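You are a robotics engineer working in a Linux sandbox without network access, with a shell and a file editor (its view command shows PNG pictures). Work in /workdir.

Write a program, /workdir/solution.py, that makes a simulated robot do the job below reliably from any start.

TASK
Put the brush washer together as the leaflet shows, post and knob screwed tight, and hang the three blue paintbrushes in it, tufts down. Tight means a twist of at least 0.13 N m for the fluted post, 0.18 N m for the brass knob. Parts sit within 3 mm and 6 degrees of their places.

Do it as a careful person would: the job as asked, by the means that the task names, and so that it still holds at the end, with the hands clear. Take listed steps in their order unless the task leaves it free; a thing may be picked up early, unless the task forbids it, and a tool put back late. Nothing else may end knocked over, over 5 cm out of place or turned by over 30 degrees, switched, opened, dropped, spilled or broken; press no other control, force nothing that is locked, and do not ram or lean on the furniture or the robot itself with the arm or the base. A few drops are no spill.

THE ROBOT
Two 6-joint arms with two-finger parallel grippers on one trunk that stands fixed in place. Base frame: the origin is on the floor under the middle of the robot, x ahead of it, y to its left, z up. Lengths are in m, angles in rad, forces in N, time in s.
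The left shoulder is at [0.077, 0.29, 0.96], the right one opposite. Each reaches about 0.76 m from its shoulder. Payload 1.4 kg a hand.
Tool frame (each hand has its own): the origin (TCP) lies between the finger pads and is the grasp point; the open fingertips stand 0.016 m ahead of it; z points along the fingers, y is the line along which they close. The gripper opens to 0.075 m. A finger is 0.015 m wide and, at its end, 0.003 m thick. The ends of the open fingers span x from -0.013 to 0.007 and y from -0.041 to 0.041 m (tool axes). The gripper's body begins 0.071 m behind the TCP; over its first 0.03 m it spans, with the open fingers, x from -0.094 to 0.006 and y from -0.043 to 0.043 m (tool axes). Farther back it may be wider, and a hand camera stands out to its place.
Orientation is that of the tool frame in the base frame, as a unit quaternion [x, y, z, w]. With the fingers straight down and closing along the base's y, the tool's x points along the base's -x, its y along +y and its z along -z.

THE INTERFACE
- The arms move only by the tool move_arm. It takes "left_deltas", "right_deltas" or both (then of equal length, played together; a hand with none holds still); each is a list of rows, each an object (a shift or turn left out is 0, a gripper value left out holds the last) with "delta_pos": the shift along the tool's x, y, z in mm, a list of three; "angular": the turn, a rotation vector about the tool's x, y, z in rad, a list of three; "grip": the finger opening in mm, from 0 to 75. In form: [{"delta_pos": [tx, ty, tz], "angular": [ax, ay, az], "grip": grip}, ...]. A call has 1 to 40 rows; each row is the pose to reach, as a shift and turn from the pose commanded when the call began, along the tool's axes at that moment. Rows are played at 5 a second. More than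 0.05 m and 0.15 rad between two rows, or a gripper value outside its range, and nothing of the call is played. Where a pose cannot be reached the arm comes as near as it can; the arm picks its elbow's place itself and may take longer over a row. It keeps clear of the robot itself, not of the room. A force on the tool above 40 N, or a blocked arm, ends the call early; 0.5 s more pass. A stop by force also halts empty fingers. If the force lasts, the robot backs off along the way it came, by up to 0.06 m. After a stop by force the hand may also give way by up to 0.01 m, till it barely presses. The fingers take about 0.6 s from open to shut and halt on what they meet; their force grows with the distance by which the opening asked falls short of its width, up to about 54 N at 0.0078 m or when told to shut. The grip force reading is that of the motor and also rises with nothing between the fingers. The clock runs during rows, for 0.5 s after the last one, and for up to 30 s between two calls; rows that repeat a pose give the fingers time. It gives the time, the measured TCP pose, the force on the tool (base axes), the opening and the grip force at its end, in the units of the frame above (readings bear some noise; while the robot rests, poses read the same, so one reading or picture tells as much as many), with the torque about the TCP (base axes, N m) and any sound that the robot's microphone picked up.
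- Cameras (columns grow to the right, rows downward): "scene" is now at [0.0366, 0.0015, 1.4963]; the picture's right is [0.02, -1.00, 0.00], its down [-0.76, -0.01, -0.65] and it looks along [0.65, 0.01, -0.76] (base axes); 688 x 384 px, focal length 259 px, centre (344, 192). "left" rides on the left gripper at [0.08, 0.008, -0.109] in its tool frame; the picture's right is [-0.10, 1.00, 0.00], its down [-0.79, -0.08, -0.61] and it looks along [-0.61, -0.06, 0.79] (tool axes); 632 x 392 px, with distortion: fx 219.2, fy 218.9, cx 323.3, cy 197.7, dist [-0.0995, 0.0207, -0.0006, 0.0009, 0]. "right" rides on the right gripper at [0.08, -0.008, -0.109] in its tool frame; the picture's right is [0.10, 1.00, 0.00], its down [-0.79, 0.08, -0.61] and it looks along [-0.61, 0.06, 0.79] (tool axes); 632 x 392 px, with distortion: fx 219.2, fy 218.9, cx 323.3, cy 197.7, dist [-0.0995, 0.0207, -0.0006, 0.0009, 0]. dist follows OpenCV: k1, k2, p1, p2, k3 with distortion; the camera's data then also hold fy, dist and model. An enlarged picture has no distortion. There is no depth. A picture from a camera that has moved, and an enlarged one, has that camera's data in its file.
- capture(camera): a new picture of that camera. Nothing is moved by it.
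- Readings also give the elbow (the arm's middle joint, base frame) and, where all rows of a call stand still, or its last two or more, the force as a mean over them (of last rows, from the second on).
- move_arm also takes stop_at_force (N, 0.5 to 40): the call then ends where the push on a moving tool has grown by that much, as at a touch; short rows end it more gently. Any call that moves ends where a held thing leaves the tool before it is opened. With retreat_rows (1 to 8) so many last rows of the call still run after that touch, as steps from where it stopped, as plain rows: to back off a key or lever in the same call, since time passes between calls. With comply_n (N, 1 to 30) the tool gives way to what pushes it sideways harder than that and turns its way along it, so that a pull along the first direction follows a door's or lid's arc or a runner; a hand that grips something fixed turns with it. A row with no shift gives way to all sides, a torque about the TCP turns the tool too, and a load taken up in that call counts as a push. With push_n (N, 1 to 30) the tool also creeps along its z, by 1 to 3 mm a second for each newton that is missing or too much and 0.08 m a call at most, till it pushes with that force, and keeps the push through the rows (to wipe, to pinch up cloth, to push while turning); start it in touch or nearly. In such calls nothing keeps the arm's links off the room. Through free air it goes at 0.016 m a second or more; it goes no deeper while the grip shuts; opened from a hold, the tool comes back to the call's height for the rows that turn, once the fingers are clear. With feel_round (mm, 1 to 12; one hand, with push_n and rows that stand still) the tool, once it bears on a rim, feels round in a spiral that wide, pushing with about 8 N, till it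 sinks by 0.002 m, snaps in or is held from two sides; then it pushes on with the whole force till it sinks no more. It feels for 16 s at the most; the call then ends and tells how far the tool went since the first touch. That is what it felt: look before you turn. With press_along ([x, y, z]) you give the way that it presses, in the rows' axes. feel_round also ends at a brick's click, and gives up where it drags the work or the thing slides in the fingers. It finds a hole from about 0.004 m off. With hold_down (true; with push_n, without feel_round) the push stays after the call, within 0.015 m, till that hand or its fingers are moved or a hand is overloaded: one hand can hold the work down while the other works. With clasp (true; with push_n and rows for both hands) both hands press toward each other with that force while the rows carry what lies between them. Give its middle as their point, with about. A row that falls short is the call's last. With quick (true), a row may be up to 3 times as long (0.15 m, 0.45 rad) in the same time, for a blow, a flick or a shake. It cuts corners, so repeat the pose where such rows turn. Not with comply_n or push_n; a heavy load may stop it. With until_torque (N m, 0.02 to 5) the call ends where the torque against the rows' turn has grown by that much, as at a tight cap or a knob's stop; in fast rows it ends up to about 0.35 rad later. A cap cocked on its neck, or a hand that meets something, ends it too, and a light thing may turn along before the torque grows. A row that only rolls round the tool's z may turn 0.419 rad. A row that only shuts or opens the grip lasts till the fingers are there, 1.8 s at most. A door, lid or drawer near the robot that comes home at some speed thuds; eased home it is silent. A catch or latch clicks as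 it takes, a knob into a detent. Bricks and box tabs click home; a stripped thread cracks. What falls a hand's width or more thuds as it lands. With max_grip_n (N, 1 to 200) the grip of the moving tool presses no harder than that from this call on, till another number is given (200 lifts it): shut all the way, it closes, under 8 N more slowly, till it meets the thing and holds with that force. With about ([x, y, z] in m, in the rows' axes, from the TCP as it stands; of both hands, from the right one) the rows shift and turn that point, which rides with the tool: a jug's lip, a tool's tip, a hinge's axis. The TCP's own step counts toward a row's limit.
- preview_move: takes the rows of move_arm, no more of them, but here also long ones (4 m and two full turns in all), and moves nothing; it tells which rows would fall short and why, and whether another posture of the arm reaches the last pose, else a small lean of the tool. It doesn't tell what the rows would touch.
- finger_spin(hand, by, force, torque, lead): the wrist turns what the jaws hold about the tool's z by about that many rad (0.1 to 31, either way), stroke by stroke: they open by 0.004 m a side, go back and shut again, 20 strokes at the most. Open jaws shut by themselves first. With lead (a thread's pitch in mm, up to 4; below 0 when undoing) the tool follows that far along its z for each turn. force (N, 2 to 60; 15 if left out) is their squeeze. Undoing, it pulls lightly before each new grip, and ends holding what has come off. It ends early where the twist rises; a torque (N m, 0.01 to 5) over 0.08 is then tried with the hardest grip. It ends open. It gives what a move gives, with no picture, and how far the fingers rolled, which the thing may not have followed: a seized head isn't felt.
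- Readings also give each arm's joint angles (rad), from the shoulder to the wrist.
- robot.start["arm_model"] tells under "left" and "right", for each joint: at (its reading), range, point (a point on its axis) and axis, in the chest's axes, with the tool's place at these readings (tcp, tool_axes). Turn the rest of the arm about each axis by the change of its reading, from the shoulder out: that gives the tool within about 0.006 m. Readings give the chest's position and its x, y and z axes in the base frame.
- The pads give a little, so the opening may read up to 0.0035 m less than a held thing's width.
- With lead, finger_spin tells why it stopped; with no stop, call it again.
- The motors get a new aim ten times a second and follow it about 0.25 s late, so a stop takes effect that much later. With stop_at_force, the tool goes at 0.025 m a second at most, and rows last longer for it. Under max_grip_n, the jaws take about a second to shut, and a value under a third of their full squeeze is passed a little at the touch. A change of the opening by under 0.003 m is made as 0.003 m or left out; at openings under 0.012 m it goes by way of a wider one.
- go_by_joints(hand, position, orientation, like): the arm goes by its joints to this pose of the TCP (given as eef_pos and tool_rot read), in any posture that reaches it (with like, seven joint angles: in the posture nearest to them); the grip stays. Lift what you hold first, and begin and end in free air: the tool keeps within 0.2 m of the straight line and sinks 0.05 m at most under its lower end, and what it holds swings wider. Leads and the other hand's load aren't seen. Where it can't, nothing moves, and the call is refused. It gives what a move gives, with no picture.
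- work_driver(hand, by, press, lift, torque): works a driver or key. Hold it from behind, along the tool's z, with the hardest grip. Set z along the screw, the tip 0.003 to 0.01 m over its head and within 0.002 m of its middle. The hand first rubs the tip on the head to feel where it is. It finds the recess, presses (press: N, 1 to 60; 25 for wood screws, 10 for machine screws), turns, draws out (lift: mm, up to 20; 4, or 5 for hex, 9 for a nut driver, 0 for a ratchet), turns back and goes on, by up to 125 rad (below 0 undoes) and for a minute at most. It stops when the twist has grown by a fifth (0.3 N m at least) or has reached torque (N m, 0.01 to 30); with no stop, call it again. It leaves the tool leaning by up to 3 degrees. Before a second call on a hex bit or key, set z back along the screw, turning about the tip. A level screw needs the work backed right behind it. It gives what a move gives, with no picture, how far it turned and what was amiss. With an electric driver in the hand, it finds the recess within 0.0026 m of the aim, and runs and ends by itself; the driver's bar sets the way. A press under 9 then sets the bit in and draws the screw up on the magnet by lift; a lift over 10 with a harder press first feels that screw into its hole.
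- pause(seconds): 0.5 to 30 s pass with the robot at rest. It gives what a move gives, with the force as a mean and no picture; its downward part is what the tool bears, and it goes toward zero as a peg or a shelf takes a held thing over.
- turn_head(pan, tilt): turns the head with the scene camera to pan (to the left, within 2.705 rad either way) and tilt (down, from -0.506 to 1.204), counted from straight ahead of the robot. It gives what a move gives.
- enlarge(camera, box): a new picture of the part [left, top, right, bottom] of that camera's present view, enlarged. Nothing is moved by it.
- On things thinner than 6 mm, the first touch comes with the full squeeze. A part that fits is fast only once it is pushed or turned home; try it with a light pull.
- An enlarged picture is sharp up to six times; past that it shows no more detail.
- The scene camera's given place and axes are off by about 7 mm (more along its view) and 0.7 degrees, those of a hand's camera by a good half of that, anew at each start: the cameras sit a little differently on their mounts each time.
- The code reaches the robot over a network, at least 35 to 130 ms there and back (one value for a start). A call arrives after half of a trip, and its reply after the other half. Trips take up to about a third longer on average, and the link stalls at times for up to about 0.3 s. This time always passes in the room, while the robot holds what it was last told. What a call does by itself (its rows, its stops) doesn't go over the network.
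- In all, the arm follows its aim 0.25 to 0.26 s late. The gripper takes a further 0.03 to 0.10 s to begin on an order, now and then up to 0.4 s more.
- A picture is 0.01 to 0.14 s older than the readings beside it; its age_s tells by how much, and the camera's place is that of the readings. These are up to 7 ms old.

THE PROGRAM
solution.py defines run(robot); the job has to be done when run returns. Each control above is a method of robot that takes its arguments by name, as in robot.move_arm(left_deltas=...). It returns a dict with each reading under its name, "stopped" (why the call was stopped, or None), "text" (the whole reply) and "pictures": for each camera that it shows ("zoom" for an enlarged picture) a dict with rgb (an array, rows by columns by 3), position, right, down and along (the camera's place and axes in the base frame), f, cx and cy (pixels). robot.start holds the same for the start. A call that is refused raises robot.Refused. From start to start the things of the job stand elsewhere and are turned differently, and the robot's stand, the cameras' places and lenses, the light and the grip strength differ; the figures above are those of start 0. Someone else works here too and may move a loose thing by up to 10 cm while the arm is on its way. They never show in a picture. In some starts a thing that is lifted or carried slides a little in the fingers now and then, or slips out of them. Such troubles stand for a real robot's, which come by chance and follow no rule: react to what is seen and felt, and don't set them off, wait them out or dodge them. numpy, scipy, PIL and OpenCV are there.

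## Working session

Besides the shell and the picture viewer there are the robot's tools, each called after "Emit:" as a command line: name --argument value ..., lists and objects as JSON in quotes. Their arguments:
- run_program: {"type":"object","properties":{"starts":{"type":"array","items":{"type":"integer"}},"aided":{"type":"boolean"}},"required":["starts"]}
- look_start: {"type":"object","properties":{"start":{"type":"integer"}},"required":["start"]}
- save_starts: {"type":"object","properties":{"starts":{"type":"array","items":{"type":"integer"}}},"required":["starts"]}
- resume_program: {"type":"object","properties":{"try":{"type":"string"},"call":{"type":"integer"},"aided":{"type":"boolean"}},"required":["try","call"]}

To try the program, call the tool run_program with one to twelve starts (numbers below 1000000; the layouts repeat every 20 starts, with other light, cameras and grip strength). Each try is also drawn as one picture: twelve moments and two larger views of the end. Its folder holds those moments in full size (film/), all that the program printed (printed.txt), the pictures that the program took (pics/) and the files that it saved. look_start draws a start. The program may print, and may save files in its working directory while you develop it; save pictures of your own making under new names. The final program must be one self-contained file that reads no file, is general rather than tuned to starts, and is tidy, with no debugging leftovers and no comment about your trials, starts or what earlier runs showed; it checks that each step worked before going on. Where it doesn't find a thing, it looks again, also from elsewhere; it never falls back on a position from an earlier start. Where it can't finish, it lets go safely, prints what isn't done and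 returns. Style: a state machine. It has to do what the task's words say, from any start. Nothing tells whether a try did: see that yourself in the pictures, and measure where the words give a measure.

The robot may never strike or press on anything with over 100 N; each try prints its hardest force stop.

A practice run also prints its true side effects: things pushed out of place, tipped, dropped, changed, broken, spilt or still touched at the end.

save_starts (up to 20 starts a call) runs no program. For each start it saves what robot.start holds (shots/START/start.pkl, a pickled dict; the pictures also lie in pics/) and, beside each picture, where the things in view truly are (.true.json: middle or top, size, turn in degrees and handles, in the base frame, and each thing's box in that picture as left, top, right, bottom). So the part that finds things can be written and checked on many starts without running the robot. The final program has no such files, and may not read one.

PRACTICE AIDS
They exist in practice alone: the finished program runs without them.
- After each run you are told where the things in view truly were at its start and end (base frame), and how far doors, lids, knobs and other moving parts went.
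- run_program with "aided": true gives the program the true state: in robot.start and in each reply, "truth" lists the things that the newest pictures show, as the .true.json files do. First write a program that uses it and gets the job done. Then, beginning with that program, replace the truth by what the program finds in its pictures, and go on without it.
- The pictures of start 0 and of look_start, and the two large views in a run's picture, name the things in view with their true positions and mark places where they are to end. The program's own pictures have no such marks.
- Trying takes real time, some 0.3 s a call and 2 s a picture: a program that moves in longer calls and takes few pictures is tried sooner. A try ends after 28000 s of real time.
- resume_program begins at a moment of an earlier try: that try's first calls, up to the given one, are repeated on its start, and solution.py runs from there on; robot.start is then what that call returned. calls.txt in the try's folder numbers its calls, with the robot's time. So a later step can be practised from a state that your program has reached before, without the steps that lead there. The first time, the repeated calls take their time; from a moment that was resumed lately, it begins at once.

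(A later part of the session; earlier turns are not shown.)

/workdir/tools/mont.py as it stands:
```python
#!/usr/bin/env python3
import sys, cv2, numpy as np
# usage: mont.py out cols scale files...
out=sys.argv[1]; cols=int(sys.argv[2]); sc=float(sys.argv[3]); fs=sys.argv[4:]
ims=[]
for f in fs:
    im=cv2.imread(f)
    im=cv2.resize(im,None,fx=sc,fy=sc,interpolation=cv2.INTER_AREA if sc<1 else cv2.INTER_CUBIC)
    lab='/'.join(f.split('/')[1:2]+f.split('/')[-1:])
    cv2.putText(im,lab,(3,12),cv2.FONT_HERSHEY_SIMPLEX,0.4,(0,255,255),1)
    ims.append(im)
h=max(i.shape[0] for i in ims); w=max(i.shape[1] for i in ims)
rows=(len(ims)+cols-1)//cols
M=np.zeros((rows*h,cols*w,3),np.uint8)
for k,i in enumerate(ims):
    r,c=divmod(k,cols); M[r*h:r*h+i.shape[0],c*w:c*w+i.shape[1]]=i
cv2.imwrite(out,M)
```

View /workdir/v/a.png

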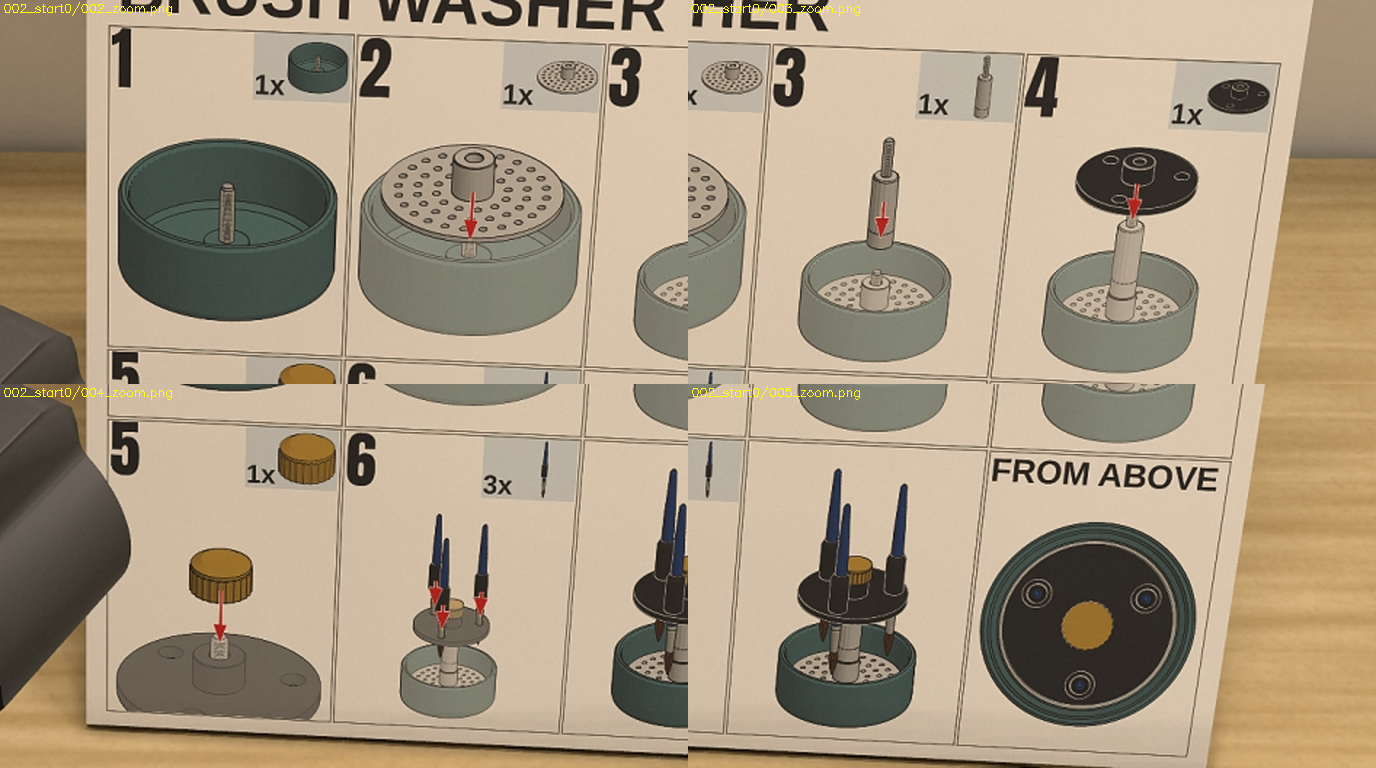

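View /workdir/v/b.png

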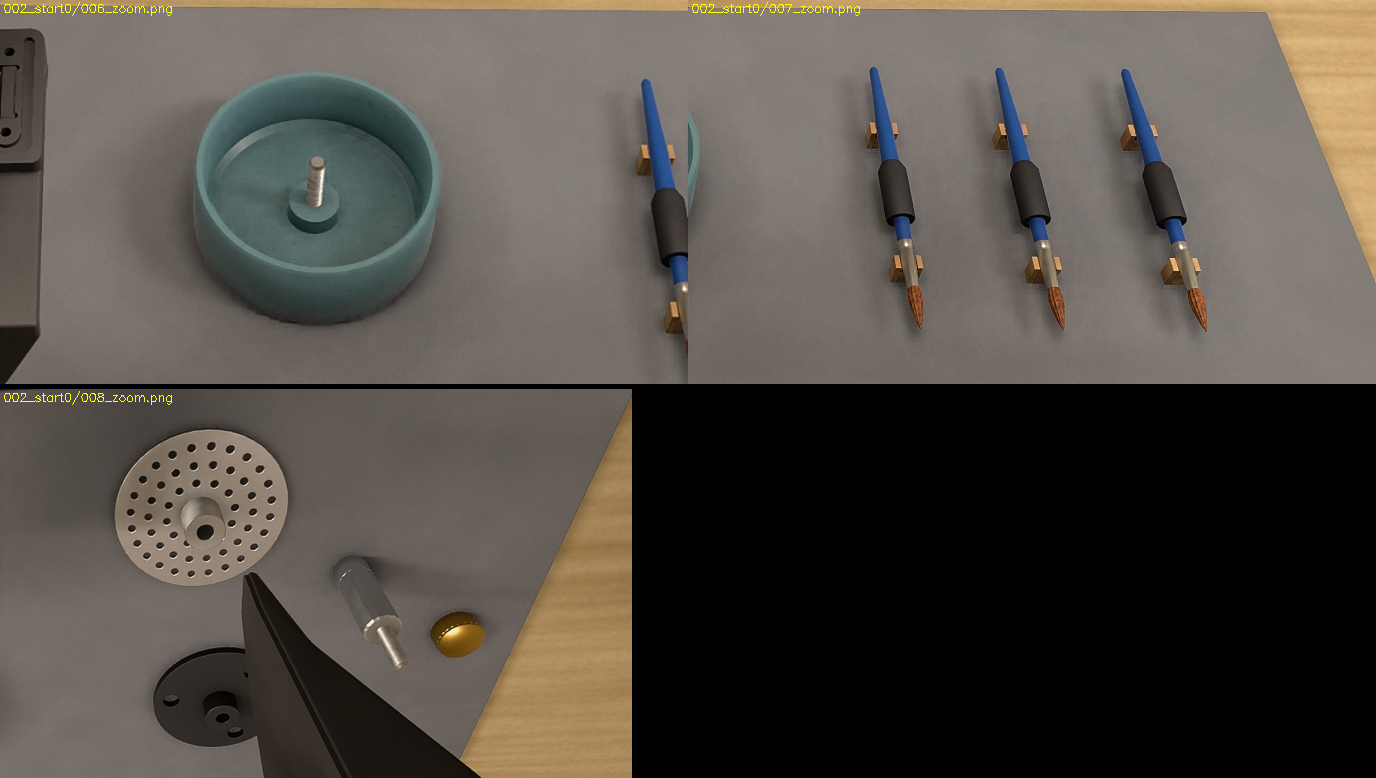

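View /workdir/runs/002_start0/film.png

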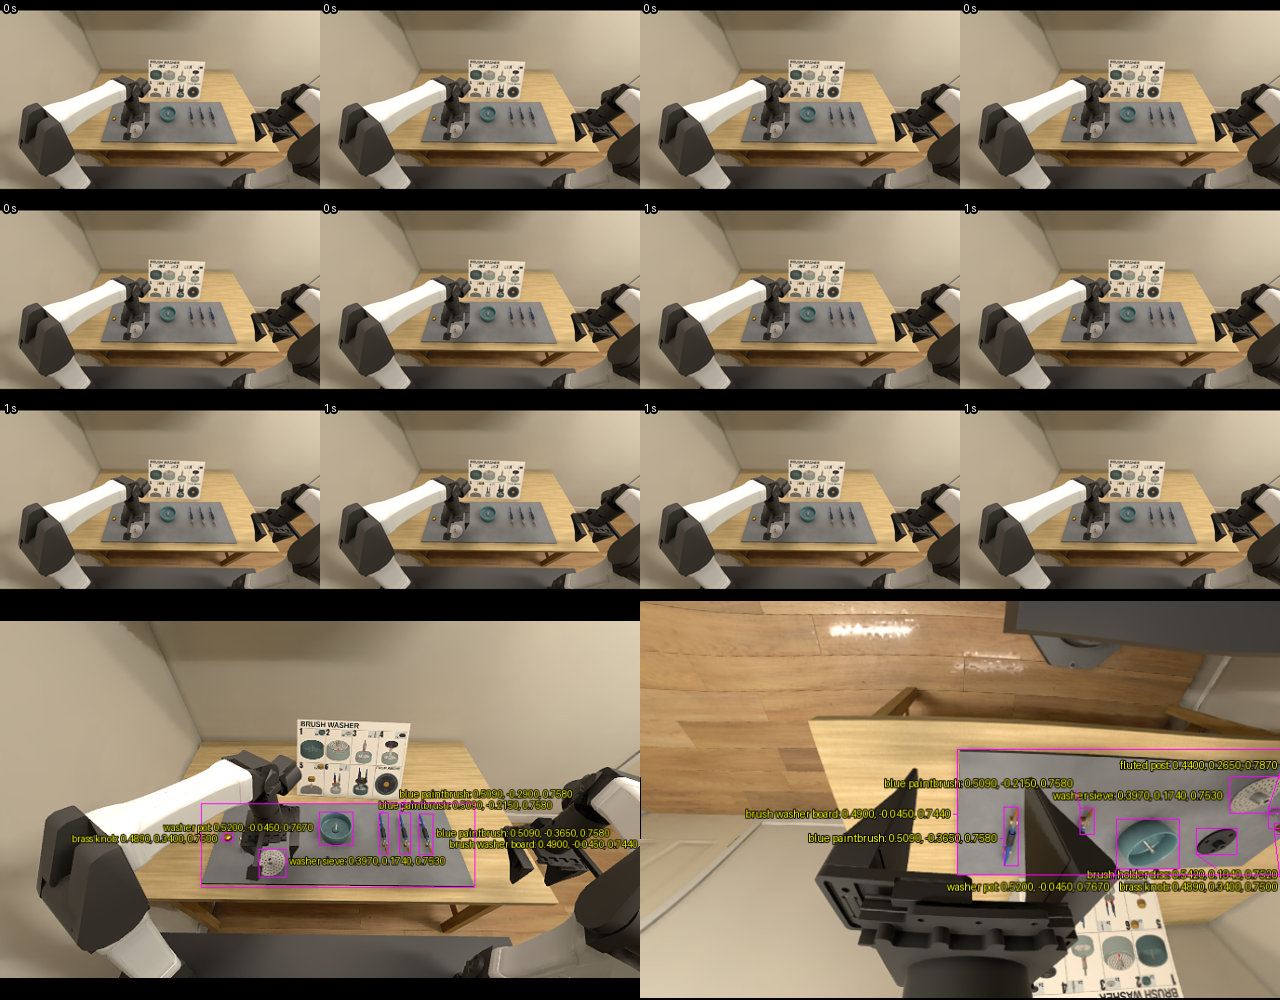

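```bash
cd /workdir; cat > tools/truths.py <<'EOF'
import json,glob,pickle
for s in range(20):
    T={}
    for c in ('scene','left','right'):
        for t in json.load(open(f'shots/{s}/pics/000_{c}.true.json'))['things']:
            T[(t['name'],tuple(t['centre']))]=t
    st=pickle.load(open(f'shots/{s}/start.pkl','rb'))
    print('start',s, st['left_eef_pos'], st['right_eef_pos'], st['chest position'], st['head pan, tilt'])
    for k in sorted(T):
        t=T[k]; print('   ',t['name'].ljust(20),t['centre'],t['size'],t['yaw'],t['tilt'],t['foot_top_z'], {a:b for a,b in t.items() if a not in('name','centre','size','yaw','tilt','foot_top_z','box')})
EOF
python3 tools/truths.py; python3 tools/mont.py v/a.png 3 0.9 $(for i in 0 1 2 3 4 5 6 7 8 9 10 11; do echo shots/$i/pics/000_scene.png; done); python3 tools/mont.py v/b.png 3 0.9 $(for i in 12 13 14 15 16 17 18 19; do echo shots/$i/pics/000_scene.png; done)
```

```text
start 0 [0.3104, 0.1238, 0.9667] [0.2541, -0.4747, 0.9661] [0.0001, -0.0, 0.96] [0.017, 0.867]
    blue paintbrush      [0.509, -0.365, 0.758] [0.016, 0.016, 0.171] -90.0 90 [0.75, 0.766] {}
    blue paintbrush      [0.509, -0.29, 0.758] [0.016, 0.016, 0.171] -90.0 90 [0.75, 0.766] {}
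    blue paintbrush      [0.509, -0.215, 0.758] [0.016, 0.016, 0.171] -90.0 90 [0.75, 0.766] {}
    brass knob           [0.489, 0.34, 0.75] [0.028, 0.028, 0.016] 50.0 0 [0.742, 0.758] {}
    brush holder disc    [0.542, 0.194, 0.752] [0.089, 0.089, 0.021] -6.0 0 [0.742, 0.763] {}
    brush washer board   [0.49, -0.045, 0.744] [0.86, 0.33, 0.028] -90.0 0 [0.73, 0.758] {}
    fluted post          [0.44, 0.265, 0.787] [0.02, 0.02, 0.091] -90.0 0 [0.742, 0.833] {}
    washer pot           [0.52, -0.045, 0.767] [0.117, 0.117, 0.051] -90.0 0 [0.742, 0.793] {}
    washer sieve         [0.397, 0.174, 0.753] [0.094, 0.094, 0.023] -80.0 0 [0.742, 0.765] {}
start 1 [0.3224, 0.0921, 0.9664] [0.3357, -0.2074, 0.9666] [-0.0001, -0.0, 0.9599] [-0.19, 1.101]
    blue paintbrush      [0.459, -0.415, 0.758] [0.016, 0.016, 0.171] -90.0 90 [0.75, 0.766] {}
    blue paintbrush      [0.459, -0.34, 0.758] [0.016, 0.016, 0.171] -90.0 90 [0.75, 0.766] {}
    blue paintbrush      [0.459, -0.265, 0.758] [0.016, 0.016, 0.171] -90.0 90 [0.75, 0.766] {}
    brass knob           [0.454, 0.228, 0.75] [0.028, 0.028, 0.016] -81.0 0 [0.742, 0.758] {}
    brush holder disc    [0.592, 0.252, 0.752] [0.089, 0.089, 0.021] 144.0 0 [0.742, 0.763] {}
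    brush washer board   [0.44, -0.095, 0.744] [0.86, 0.33, 0.028] -90.0 0 [0.73, 0.758] {}
    brush washer leaflet [0.736, -0.085, 0.863] [0.42, 0.193, 0.265] -89.0 0 [0.73, 0.995] {}
    fluted post          [0.39, 0.215, 0.787] [0.02, 0.02, 0.091] -90.0 0 [0.742, 0.833] {}
    washer pot           [0.47, -0.095, 0.767] [0.117, 0.117, 0.051] -90.0 0 [0.742, 0.793] {}
    washer sieve         [0.365, 0.074, 0.753] [0.094, 0.094, 0.023] 89.0 0 [0.742, 0.765] {}
start 2 [0.2759, 0.4411, 0.9658] [0.3256, -0.2217, 0.9666] [0.0, -0.0, 0.96] [-0.262, 1.133]
    blue paintbrush      [0.409, -0.315, 0.758] [0.016, 0.016, 0.171] -90.0 90 [0.75, 0.766] {}
    blue paintbrush      [0.409, -0.24, 0.758] [0.016, 0.016, 0.171] -90.0 90 [0.75, 0.766] {}
    blue paintbrush      [0.409, -0.165, 0.758] [0.016, 0.016, 0.171] -90.0 90 [0.75, 0.766] {}
    brass knob           [0.366, 0.375, 0.75] [0.028, 0.028, 0.016] -175.0 0 [0.742, 0.758] {}
    brush holder disc    [0.451, 0.155, 0.752] [0.089, 0.089, 0.021] 150.0 0 [0.742, 0.763] {}
    brush washer board   [0.39, 0.005, 0.744] [0.86, 0.33, 0.028] -90.0 0 [0.73, 0.758] {}
    fluted post          [0.34, 0.315, 0.787] [0.02, 0.02, 0.091] -90.0 0 [0.742, 0.833] {}
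    washer pot           [0.42, 0.005, 0.767] [0.117, 0.117, 0.051] -90.0 0 [0.742, 0.793] {}
    washer sieve         [0.293, -0.088, 0.753] [0.094, 0.094, 0.023] -173.0 0 [0.742, 0.765] {}
start 3 [0.363, 0.2463, 0.9663] [0.2787, -0.4369, 0.9631] [-0.0001, 0.0001, 0.9597] [0.286, 1.094]
    blue paintbrush      [0.46, -0.265, 0.758] [0.016, 0.016, 0.171] -90.0 90 [0.75, 0.766] {}
    blue paintbrush      [0.46, -0.19, 0.758] [0.016, 0.016, 0.171] -90.0 90 [0.75, 0.766] {}
    blue paintbrush      [0.46, -0.115, 0.758] [0.016, 0.016, 0.171] -90.0 90 [0.75, 0.766] {}
    brass knob           [0.435, 0.31, 0.75] [0.028, 0.028, 0.016] 125.0 0 [0.742, 0.758] {}
    brush holder disc    [0.539, 0.225, 0.752] [0.089, 0.089, 0.021] 60.0 0 [0.742, 0.763] {}
    brush washer board   [0.44, 0.055, 0.744] [0.86, 0.33, 0.028] -90.0 0 [0.73, 0.758] {}
    fluted post          [0.39, 0.365, 0.787] [0.02, 0.02, 0.091] -90.0 0 [0.742, 0.833] {}
    washer pot           [0.47, 0.055, 0.767] [0.117, 0.117, 0.051] -90.0 0 [0.742, 0.793] {}
    washer sieve         [0.336, 0.276, 0.753] [0.094, 0.094, 0.023] 75.0 0 [0.742, 0.765] {}
start 4 [0.3114, 0.12, 0.967] [0.3071, -0.1285, 1.0061] [0.0, -0.0001, 0.9601] [-0.145, 1.201]
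    blue paintbrush      [0.359, -0.315, 0.758] [0.016, 0.016, 0.171] -90.0 90 [0.75, 0.766] {}
    blue paintbrush      [0.359, -0.24, 0.758] [0.016, 0.016, 0.171] -90.0 90 [0.75, 0.766] {}
    blue paintbrush      [0.359, -0.165, 0.758] [0.016, 0.016, 0.171] -90.0 90 [0.75, 0.766] {}
    brass knob           [0.215, 0.343, 0.75] [0.028, 0.028, 0.016] 67.0 0 [0.742, 0.758] {}
    brush holder disc    [0.445, 0.205, 0.752] [0.089, 0.089, 0.021] 168.0 0 [0.742, 0.763] {}
    brush washer board   [0.34, 0.005, 0.744] [0.86, 0.33, 0.028] -90.0 0 [0.73, 0.758] {}
    brush washer leaflet [0.656, 0.077, 0.863] [0.42, 0.193, 0.265] -88.0 0 [0.73, 0.995] {}
    fluted post          [0.29, 0.315, 0.787] [0.02, 0.02, 0.091] -90.0 0 [0.742, 0.833] {}
    washer pot           [0.37, 0.005, 0.767] [0.117, 0.117, 0.051] -90.0 0 [0.742, 0.793] {}
    washer sieve         [0.31, 0.147, 0.753] [0.094, 0.094, 0.023] -144.0 0 [0.742, 0.765] {}
start 5 [0.2664, 0.0651, 0.9671] [0.3611, -0.2669, 0.9664] [-0.0, 0.0001, 0.96] [0.117, 1.14]
    blue paintbrush      [0.359, -0.365, 0.758] [0.016, 0.016, 0.171] -90.0 90 [0.75, 0.766] {}
    blue paintbrush      [0.359, -0.29, 0.758] [0.016, 0.016, 0.171] -90.0 90 [0.75, 0.766] {}
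    blue paintbrush      [0.359, -0.215, 0.758] [0.016, 0.016, 0.171] -90.0 90 [0.75, 0.766] {}
    brass knob           [0.29, 0.363, 0.75] [0.028, 0.028, 0.016] 159.0 0 [0.742, 0.758] {}
    brush holder disc    [0.485, 0.274, 0.752] [0.089, 0.089, 0.021] 169.0 0 [0.742, 0.763] {}
    brush washer board   [0.34, -0.045, 0.744] [0.86, 0.33, 0.028] -90.0 0 [0.73, 0.758] {}
    brush washer leaflet [0.667, -0.067, 0.863] [0.42, 0.193, 0.265] -84.0 0 [0.73, 0.995] {}
    fluted post          [0.29, 0.265, 0.787] [0.02, 0.02, 0.091] -90.0 0 [0.742, 0.833] {}
    washer pot           [0.37, -0.045, 0.767] [0.117, 0.117, 0.051] -90.0 0 [0.742, 0.793] {}
    washer sieve         [0.231, -0.018, 0.753] [0.094, 0.094, 0.023] -171.0 0 [0.742, 0.765] {}
start 6 [0.3386, 0.201, 0.9669] [0.272, -0.0295, 0.9659] [-0.0001, 0.0, 0.96] [0.117, 1.077]
    blue paintbrush      [0.36, -0.265, 0.758] [0.016, 0.016, 0.171] -90.0 90 [0.75, 0.766] {}
    blue paintbrush      [0.36, -0.19, 0.758] [0.016, 0.016, 0.171] -90.0 90 [0.75, 0.766] {}
    blue paintbrush      [0.36, -0.115, 0.758] [0.016, 0.016, 0.171] -90.0 90 [0.75, 0.766] {}
    brass knob           [0.389, 0.465, 0.75] [0.028, 0.028, 0.016] 140.0 0 [0.742, 0.758] {}
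    brush holder disc    [0.419, 0.275, 0.752] [0.089, 0.089, 0.021] -179.0 0 [0.742, 0.763] {}
    brush washer board   [0.34, 0.055, 0.744] [0.86, 0.33, 0.028] -90.0 0 [0.73, 0.758] {}
    brush washer leaflet [0.645, 0.103, 0.863] [0.42, 0.193, 0.265] -89.0 0 [0.73, 0.995] {}
    fluted post          [0.29, 0.365, 0.787] [0.02, 0.02, 0.091] -90.0 0 [0.742, 0.833] {}
    washer pot           [0.37, 0.055, 0.767] [0.117, 0.117, 0.051] -90.0 0 [0.742, 0.793] {}
    washer sieve         [0.257, 0.21, 0.753] [0.094, 0.094, 0.023] -7.0 0 [0.742, 0.765] {}
start 7 [0.3073, 0.2453, 0.9973] [0.2711, -0.0357, 0.966] [0.0, 0.0, 0.9598] [0.155, 1.147]
    blue paintbrush      [0.36, -0.215, 0.758] [0.016, 0.016, 0.171] -90.0 90 [0.75, 0.766] {}
    blue paintbrush      [0.36, -0.14, 0.758] [0.016, 0.016, 0.171] -90.0 90 [0.75, 0.766] {}
    blue paintbrush      [0.36, -0.065, 0.758] [0.016, 0.016, 0.171] -90.0 90 [0.75, 0.766] {}
    brass knob           [0.389, 0.45, 0.75] [0.028, 0.028, 0.016] -144.0 0 [0.742, 0.758] {}
    brush holder disc    [0.429, 0.302, 0.752] [0.089, 0.089, 0.021] 45.0 0 [0.742, 0.763] {}
    brush washer board   [0.34, 0.105, 0.744] [0.86, 0.33, 0.028] -90.0 0 [0.73, 0.758] {}
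    brush washer leaflet [0.634, 0.198, 0.863] [0.42, 0.193, 0.265] -88.0 0 [0.73, 0.995] {}
    fluted post          [0.29, 0.415, 0.787] [0.02, 0.02, 0.091] -90.0 0 [0.742, 0.833] {}
    washer pot           [0.37, 0.105, 0.767] [0.117, 0.117, 0.051] -90.0 0 [0.742, 0.793] {}
    washer sieve         [0.253, 0.295, 0.753] [0.094, 0.094, 0.023] -56.0 0 [0.742, 0.765] {}
start 8 [0.3228, 0.0902, 0.966] [0.3308, -0.2149, 0.9666] [0.0001, 0.0, 0.9601] [-0.239, 1.166]
    blue paintbrush      [0.359, -0.415, 0.758] [0.016, 0.016, 0.171] -90.0 90 [0.75, 0.766] {}
    blue paintbrush      [0.359, -0.34, 0.758] [0.016, 0.016, 0.171] -90.0 90 [0.75, 0.766] {}
    blue paintbrush      [0.359, -0.265, 0.758] [0.016, 0.016, 0.171] -90.0 90 [0.75, 0.766] {}
    brass knob           [0.47, 0.284, 0.75] [0.028, 0.028, 0.016] -34.0 0 [0.742, 0.758] {}
    brush holder disc    [0.458, 0.077, 0.752] [0.089, 0.089, 0.021] -22.0 0 [0.742, 0.763] {}
    brush washer board   [0.34, -0.095, 0.744] [0.86, 0.33, 0.028] -90.0 0 [0.73, 0.758] {}
    brush washer leaflet [0.649, -0.136, 0.863] [0.42, 0.193, 0.265] -92.0 0 [0.73, 0.995] {}
    fluted post          [0.29, 0.215, 0.787] [0.02, 0.02, 0.091] -90.0 0 [0.742, 0.833] {}
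    washer pot           [0.37, -0.095, 0.767] [0.117, 0.117, 0.051] -90.0 0 [0.742, 0.793] {}
    washer sieve         [0.248, 0.112, 0.753] [0.094, 0.094, 0.023] 95.0 0 [0.742, 0.765] {}
start 9 [0.2825, 0.1732, 1.0074] [0.29, -0.4231, 0.9862] [0.0002, 0.0, 0.9601] [0.091, 1.086]
    blue paintbrush      [0.459, -0.215, 0.758] [0.016, 0.016, 0.171] -90.0 90 [0.75, 0.766] {}
    blue paintbrush      [0.459, -0.14, 0.758] [0.016, 0.016, 0.171] -90.0 90 [0.75, 0.766] {}
    blue paintbrush      [0.459, -0.065, 0.758] [0.016, 0.016, 0.171] -90.0 90 [0.75, 0.766] {}
    brass knob           [0.307, 0.395, 0.75] [0.028, 0.028, 0.016] 126.0 0 [0.742, 0.758] {}
    brush holder disc    [0.515, 0.305, 0.752] [0.089, 0.089, 0.021] -90.0 0 [0.742, 0.763] {}
    brush washer board   [0.44, 0.105, 0.744] [0.86, 0.33, 0.028] -90.0 0 [0.73, 0.758] {}
    fluted post          [0.39, 0.415, 0.787] [0.02, 0.02, 0.091] -90.0 0 [0.742, 0.833] {}
    washer pot           [0.47, 0.105, 0.767] [0.117, 0.117, 0.051] -90.0 0 [0.742, 0.793] {}
    washer sieve         [0.341, 0.172, 0.753] [0.094, 0.094, 0.023] 99.0 0 [0.742, 0.765] {}
start 10 [0.3102, 0.122, 0.9671] [0.2543, -0.4754, 0.9961] [0.0001, -0.0, 0.96] [-0.087, 1.068]
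    blue paintbrush      [0.459, -0.365, 0.758] [0.016, 0.016, 0.171] -90.0 90 [0.75, 0.766] {}
    blue paintbrush      [0.459, -0.29, 0.758] [0.016, 0.016, 0.171] -90.0 90 [0.75, 0.766] {}
    blue paintbrush      [0.459, -0.215, 0.758] [0.016, 0.016, 0.171] -90.0 90 [0.75, 0.766] {}
    brass knob           [0.463, 0.341, 0.75] [0.028, 0.028, 0.016] -121.0 0 [0.742, 0.758] {}
    brush holder disc    [0.52, 0.121, 0.752] [0.089, 0.089, 0.021] 165.0 0 [0.742, 0.763] {}
    brush washer board   [0.44, -0.045, 0.744] [0.86, 0.33, 0.028] -90.0 0 [0.73, 0.758] {}
    fluted post          [0.39, 0.265, 0.787] [0.02, 0.02, 0.091] -90.0 0 [0.742, 0.833] {}
    washer pot           [0.47, -0.045, 0.767] [0.117, 0.117, 0.051] -90.0 0 [0.742, 0.793] {}
    washer sieve         [0.355, 0.168, 0.753] [0.094, 0.094, 0.023] -79.0 0 [0.742, 0.765] {}
start 11 [0.3046, 0.25, 0.9666] [0.2647, -0.0604, 0.9661] [0.0001, -0.0001, 0.9599] [0.216, 1.058]
    blue paintbrush      [0.359, -0.215, 0.758] [0.016, 0.016, 0.171] -90.0 90 [0.75, 0.766] {}
    blue paintbrush      [0.359, -0.14, 0.758] [0.016, 0.016, 0.171] -90.0 90 [0.75, 0.766] {}
    blue paintbrush      [0.359, -0.065, 0.758] [0.016, 0.016, 0.171] -90.0 90 [0.75, 0.766] {}
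    brass knob           [0.312, 0.371, 0.75] [0.028, 0.028, 0.016] -143.0 0 [0.742, 0.758] {}
    brush holder disc    [0.439, 0.27, 0.752] [0.089, 0.089, 0.021] 125.0 0 [0.742, 0.763] {}
    brush washer board   [0.34, 0.105, 0.744] [0.86, 0.33, 0.028] -90.0 0 [0.73, 0.758] {}
    brush washer leaflet [0.67, 0.056, 0.863] [0.42, 0.193, 0.265] -95.0 0 [0.73, 0.995] {}
    fluted post          [0.29, 0.415, 0.787] [0.02, 0.02, 0.091] -90.0 0 [0.742, 0.833] {}
    washer pot           [0.37, 0.105, 0.767] [0.117, 0.117, 0.051] -90.0 0 [0.742, 0.793] {}
    washer sieve         [0.226, 0.281, 0.753] [0.094, 0.094, 0.023] 103.0 0 [0.742, 0.765] {}
start 12 [0.2915, 0.1653, 1.0118] [0.269, -0.0496, 0.9904] [-0.0, -0.0001, 0.9601] [0.044, 1.087]
    blue paintbrush      [0.409, -0.265, 0.758] [0.016, 0.016, 0.171] -90.0 90 [0.75, 0.766] {}
    blue paintbrush      [0.409, -0.19, 0.758] [0.016, 0.016, 0.171] -90.0 90 [0.75, 0.766] {}
    blue paintbrush      [0.409, -0.115, 0.758] [0.016, 0.016, 0.171] -90.0 90 [0.75, 0.766] {}
    brass knob           [0.407, 0.374, 0.75] [0.028, 0.028, 0.016] -66.0 0 [0.742, 0.758] {}
    brush holder disc    [0.512, 0.262, 0.752] [0.089, 0.089, 0.021] -63.0 0 [0.742, 0.763] {}
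    brush washer board   [0.39, 0.055, 0.744] [0.86, 0.33, 0.028] -90.0 0 [0.73, 0.758] {}
    fluted post          [0.34, 0.365, 0.787] [0.02, 0.02, 0.091] -90.0 0 [0.742, 0.833] {}
    washer pot           [0.42, 0.055, 0.767] [0.117, 0.117, 0.051] -90.0 0 [0.742, 0.793] {}
    washer sieve         [0.321, 0.191, 0.753] [0.094, 0.094, 0.023] 157.0 0 [0.742, 0.765] {}
start 13 [0.292, 0.4136, 0.9635] [0.3367, -0.2057, 0.9664] [0.0, 0.0002, 0.9599] [-0.07, 0.986]
    blue paintbrush      [0.459, -0.415, 0.758] [0.016, 0.016, 0.171] -90.0 90 [0.75, 0.766] {}
    blue paintbrush      [0.459, -0.34, 0.758] [0.016, 0.016, 0.171] -90.0 90 [0.75, 0.766] {}
    blue paintbrush      [0.459, -0.265, 0.758] [0.016, 0.016, 0.171] -90.0 90 [0.75, 0.766] {}
    brass knob           [0.448, 0.168, 0.75] [0.028, 0.028, 0.016] -11.0 0 [0.742, 0.758] {}
    brush holder disc    [0.598, 0.186, 0.752] [0.089, 0.089, 0.021] 177.0 0 [0.742, 0.763] {}
    brush washer board   [0.44, -0.095, 0.744] [0.86, 0.33, 0.028] -90.0 0 [0.73, 0.758] {}
    fluted post          [0.39, 0.215, 0.787] [0.02, 0.02, 0.091] -90.0 0 [0.742, 0.833] {}
    washer pot           [0.47, -0.095, 0.767] [0.117, 0.117, 0.051] -90.0 0 [0.742, 0.793] {}
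    washer sieve         [0.337, 0.102, 0.753] [0.094, 0.094, 0.023] 12.0 0 [0.742, 0.765] {}
start 14 [0.2566, 0.4735, 0.987] [0.2701, -0.4568, 0.9874] [0.0, -0.0001, 0.96] [-0.284, 0.897]
    blue paintbrush      [0.509, -0.315, 0.758] [0.016, 0.016, 0.171] -90.0 90 [0.75, 0.766] {}
    blue paintbrush      [0.509, -0.24, 0.758] [0.016, 0.016, 0.171] -90.0 90 [0.75, 0.766] {}
    blue paintbrush      [0.509, -0.165, 0.758] [0.016, 0.016, 0.171] -90.0 90 [0.75, 0.766] {}
    brass knob           [0.616, 0.391, 0.75] [0.028, 0.028, 0.016] -41.0 0 [0.742, 0.758] {}
    brush holder disc    [0.631, 0.164, 0.752] [0.089, 0.089, 0.021] 5.0 0 [0.742, 0.763] {}
    fluted post          [0.44, 0.315, 0.787] [0.02, 0.02, 0.091] -90.0 0 [0.742, 0.833] {}
    washer sieve         [0.391, 0.191, 0.753] [0.094, 0.094, 0.023] -64.0 0 [0.742, 0.765] {}
start 15 [0.2906, 0.4192, 0.9649] [0.228, -0.5037, 0.9662] [-0.0, 0.0, 0.96] [-0.12, 0.979]
    blue paintbrush      [0.51, -0.415, 0.758] [0.016, 0.016, 0.171] -90.0 90 [0.75, 0.766] {}
    blue paintbrush      [0.51, -0.34, 0.758] [0.016, 0.016, 0.171] -90.0 90 [0.75, 0.766] {}
    blue paintbrush      [0.51, -0.265, 0.758] [0.016, 0.016, 0.171] -90.0 90 [0.75, 0.766] {}
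    brass knob           [0.555, 0.175, 0.75] [0.028, 0.028, 0.016] 60.0 0 [0.742, 0.758] {}
    brush holder disc    [0.603, 0.081, 0.752] [0.089, 0.089, 0.021] -152.0 0 [0.742, 0.763] {}
    fluted post          [0.44, 0.215, 0.787] [0.02, 0.02, 0.091] -90.0 0 [0.742, 0.833] {}
    washer sieve         [0.477, 0.071, 0.753] [0.094, 0.094, 0.023] -88.0 0 [0.742, 0.765] {}
start 16 [0.3055, 0.2497, 0.9666] [0.2694, -0.0484, 1.0079] [0.0003, -0.0, 0.9601] [0.398, 1.091]
    blue paintbrush      [0.41, -0.215, 0.758] [0.016, 0.016, 0.171] -90.0 90 [0.75, 0.766] {}
    blue paintbrush      [0.41, -0.14, 0.758] [0.016, 0.016, 0.171] -90.0 90 [0.75, 0.766] {}
    blue paintbrush      [0.41, -0.065, 0.758] [0.016, 0.016, 0.171] -90.0 90 [0.75, 0.766] {}
    brass knob           [0.306, 0.481, 0.75] [0.028, 0.028, 0.016] -128.0 0 [0.742, 0.758] {}
    brush holder disc    [0.503, 0.319, 0.752] [0.089, 0.089, 0.021] -77.0 0 [0.742, 0.763] {}
    brush washer board   [0.39, 0.105, 0.744] [0.86, 0.33, 0.028] -90.0 0 [0.73, 0.758] {}
    brush washer leaflet [0.674, 0.001, 0.863] [0.42, 0.193, 0.265] -88.0 0 [0.73, 0.995] {}
    fluted post          [0.34, 0.415, 0.787] [0.02, 0.02, 0.091] -90.0 0 [0.742, 0.833] {}
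    washer pot           [0.42, 0.105, 0.767] [0.117, 0.117, 0.051] -90.0 0 [0.742, 0.793] {}
    washer sieve         [0.289, 0.285, 0.753] [0.094, 0.094, 0.023] -17.0 0 [0.742, 0.765] {}
start 17 [0.2629, 0.0718, 1.0179] [0.3243, -0.2247, 0.9884] [0.0, -0.0001, 0.96] [-0.192, 1.182]
    blue paintbrush      [0.359, -0.365, 0.758] [0.016, 0.016, 0.171] -90.0 90 [0.75, 0.766] {}
    blue paintbrush      [0.359, -0.29, 0.758] [0.016, 0.016, 0.171] -90.0 90 [0.75, 0.766] {}
    blue paintbrush      [0.359, -0.215, 0.758] [0.016, 0.016, 0.171] -90.0 90 [0.75, 0.766] {}
    brass knob           [0.348, 0.225, 0.75] [0.028, 0.028, 0.016] 120.0 0 [0.742, 0.758] {}
    brush holder disc    [0.488, 0.269, 0.752] [0.089, 0.089, 0.021] 9.0 0 [0.742, 0.763] {}
    brush washer board   [0.34, -0.045, 0.744] [0.86, 0.33, 0.028] -90.0 0 [0.73, 0.758] {}
    brush washer leaflet [0.681, -0.058, 0.863] [0.42, 0.193, 0.265] -100.0 0 [0.73, 0.995] {}
    fluted post          [0.29, 0.265, 0.787] [0.02, 0.02, 0.091] -90.0 0 [0.742, 0.833] {}
    washer pot           [0.37, -0.045, 0.767] [0.117, 0.117, 0.051] -90.0 0 [0.742, 0.793] {}
    washer sieve         [0.252, 0.175, 0.753] [0.094, 0.094, 0.023] 71.0 0 [0.742, 0.765] {}
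start 18 [0.3099, 0.1217, 0.9668] [0.3041, -0.1354, 0.9665] [-0.0001, -0.0001, 0.9599] [-0.103, 1.201]
    blue paintbrush      [0.41, -0.315, 0.758] [0.016, 0.016, 0.171] -90.0 90 [0.75, 0.766] {}
    blue paintbrush      [0.41, -0.24, 0.758] [0.016, 0.016, 0.171] -90.0 90 [0.75, 0.766] {}
    blue paintbrush      [0.41, -0.165, 0.758] [0.016, 0.016, 0.171] -90.0 90 [0.75, 0.766] {}
    brass knob           [0.525, 0.335, 0.75] [0.028, 0.028, 0.016] 97.0 0 [0.742, 0.758] {}
    brush holder disc    [0.486, 0.249, 0.752] [0.089, 0.089, 0.021] -13.0 0 [0.742, 0.763] {}
    brush washer board   [0.39, 0.005, 0.744] [0.86, 0.33, 0.028] -90.0 0 [0.73, 0.758] {}
    brush washer leaflet [0.709, 0.055, 0.863] [0.42, 0.193, 0.265] -86.0 0 [0.73, 0.995] {}
    fluted post          [0.34, 0.315, 0.787] [0.02, 0.02, 0.091] -90.0 0 [0.742, 0.833] {}
    washer pot           [0.42, 0.005, 0.767] [0.117, 0.117, 0.051] -90.0 0 [0.742, 0.793] {}
    washer sieve         [0.293, 0.213, 0.753] [0.094, 0.094, 0.023] -117.0 0 [0.742, 0.765] {}
start 19 [0.2981, 0.1546, 1.0231] [0.2824, -0.4299, 0.9635] [0.0, -0.0001, 0.9602] [0.178, 1.121]
    blue paintbrush      [0.459, -0.215, 0.758] [0.016, 0.016, 0.171] -90.0 90 [0.75, 0.766] {}
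    blue paintbrush      [0.459, -0.14, 0.758] [0.016, 0.016, 0.171] -90.0 90 [0.75, 0.766] {}
    blue paintbrush      [0.459, -0.065, 0.758] [0.016, 0.016, 0.171] -90.0 90 [0.75, 0.766] {}
    brass knob           [0.4, 0.457, 0.75] [0.028, 0.028, 0.016] 101.0 0 [0.742, 0.758] {}
    brush holder disc    [0.541, 0.339, 0.752] [0.089, 0.089, 0.021] -9.0 0 [0.742, 0.763] {}
    brush washer board   [0.44, 0.105, 0.744] [0.86, 0.33, 0.028] -90.0 0 [0.73, 0.758] {}
    fluted post          [0.39, 0.415, 0.787] [0.02, 0.02, 0.091] -90.0 0 [0.742, 0.833] {}
    washer pot           [0.47, 0.105, 0.767] [0.117, 0.117, 0.051] -90.0 0 [0.742, 0.793] {}
    washer sieve         [0.322, 0.039, 0.753] [0.094, 0.094, 0.023] -104.0 0 [0.742, 0.765] {}
```

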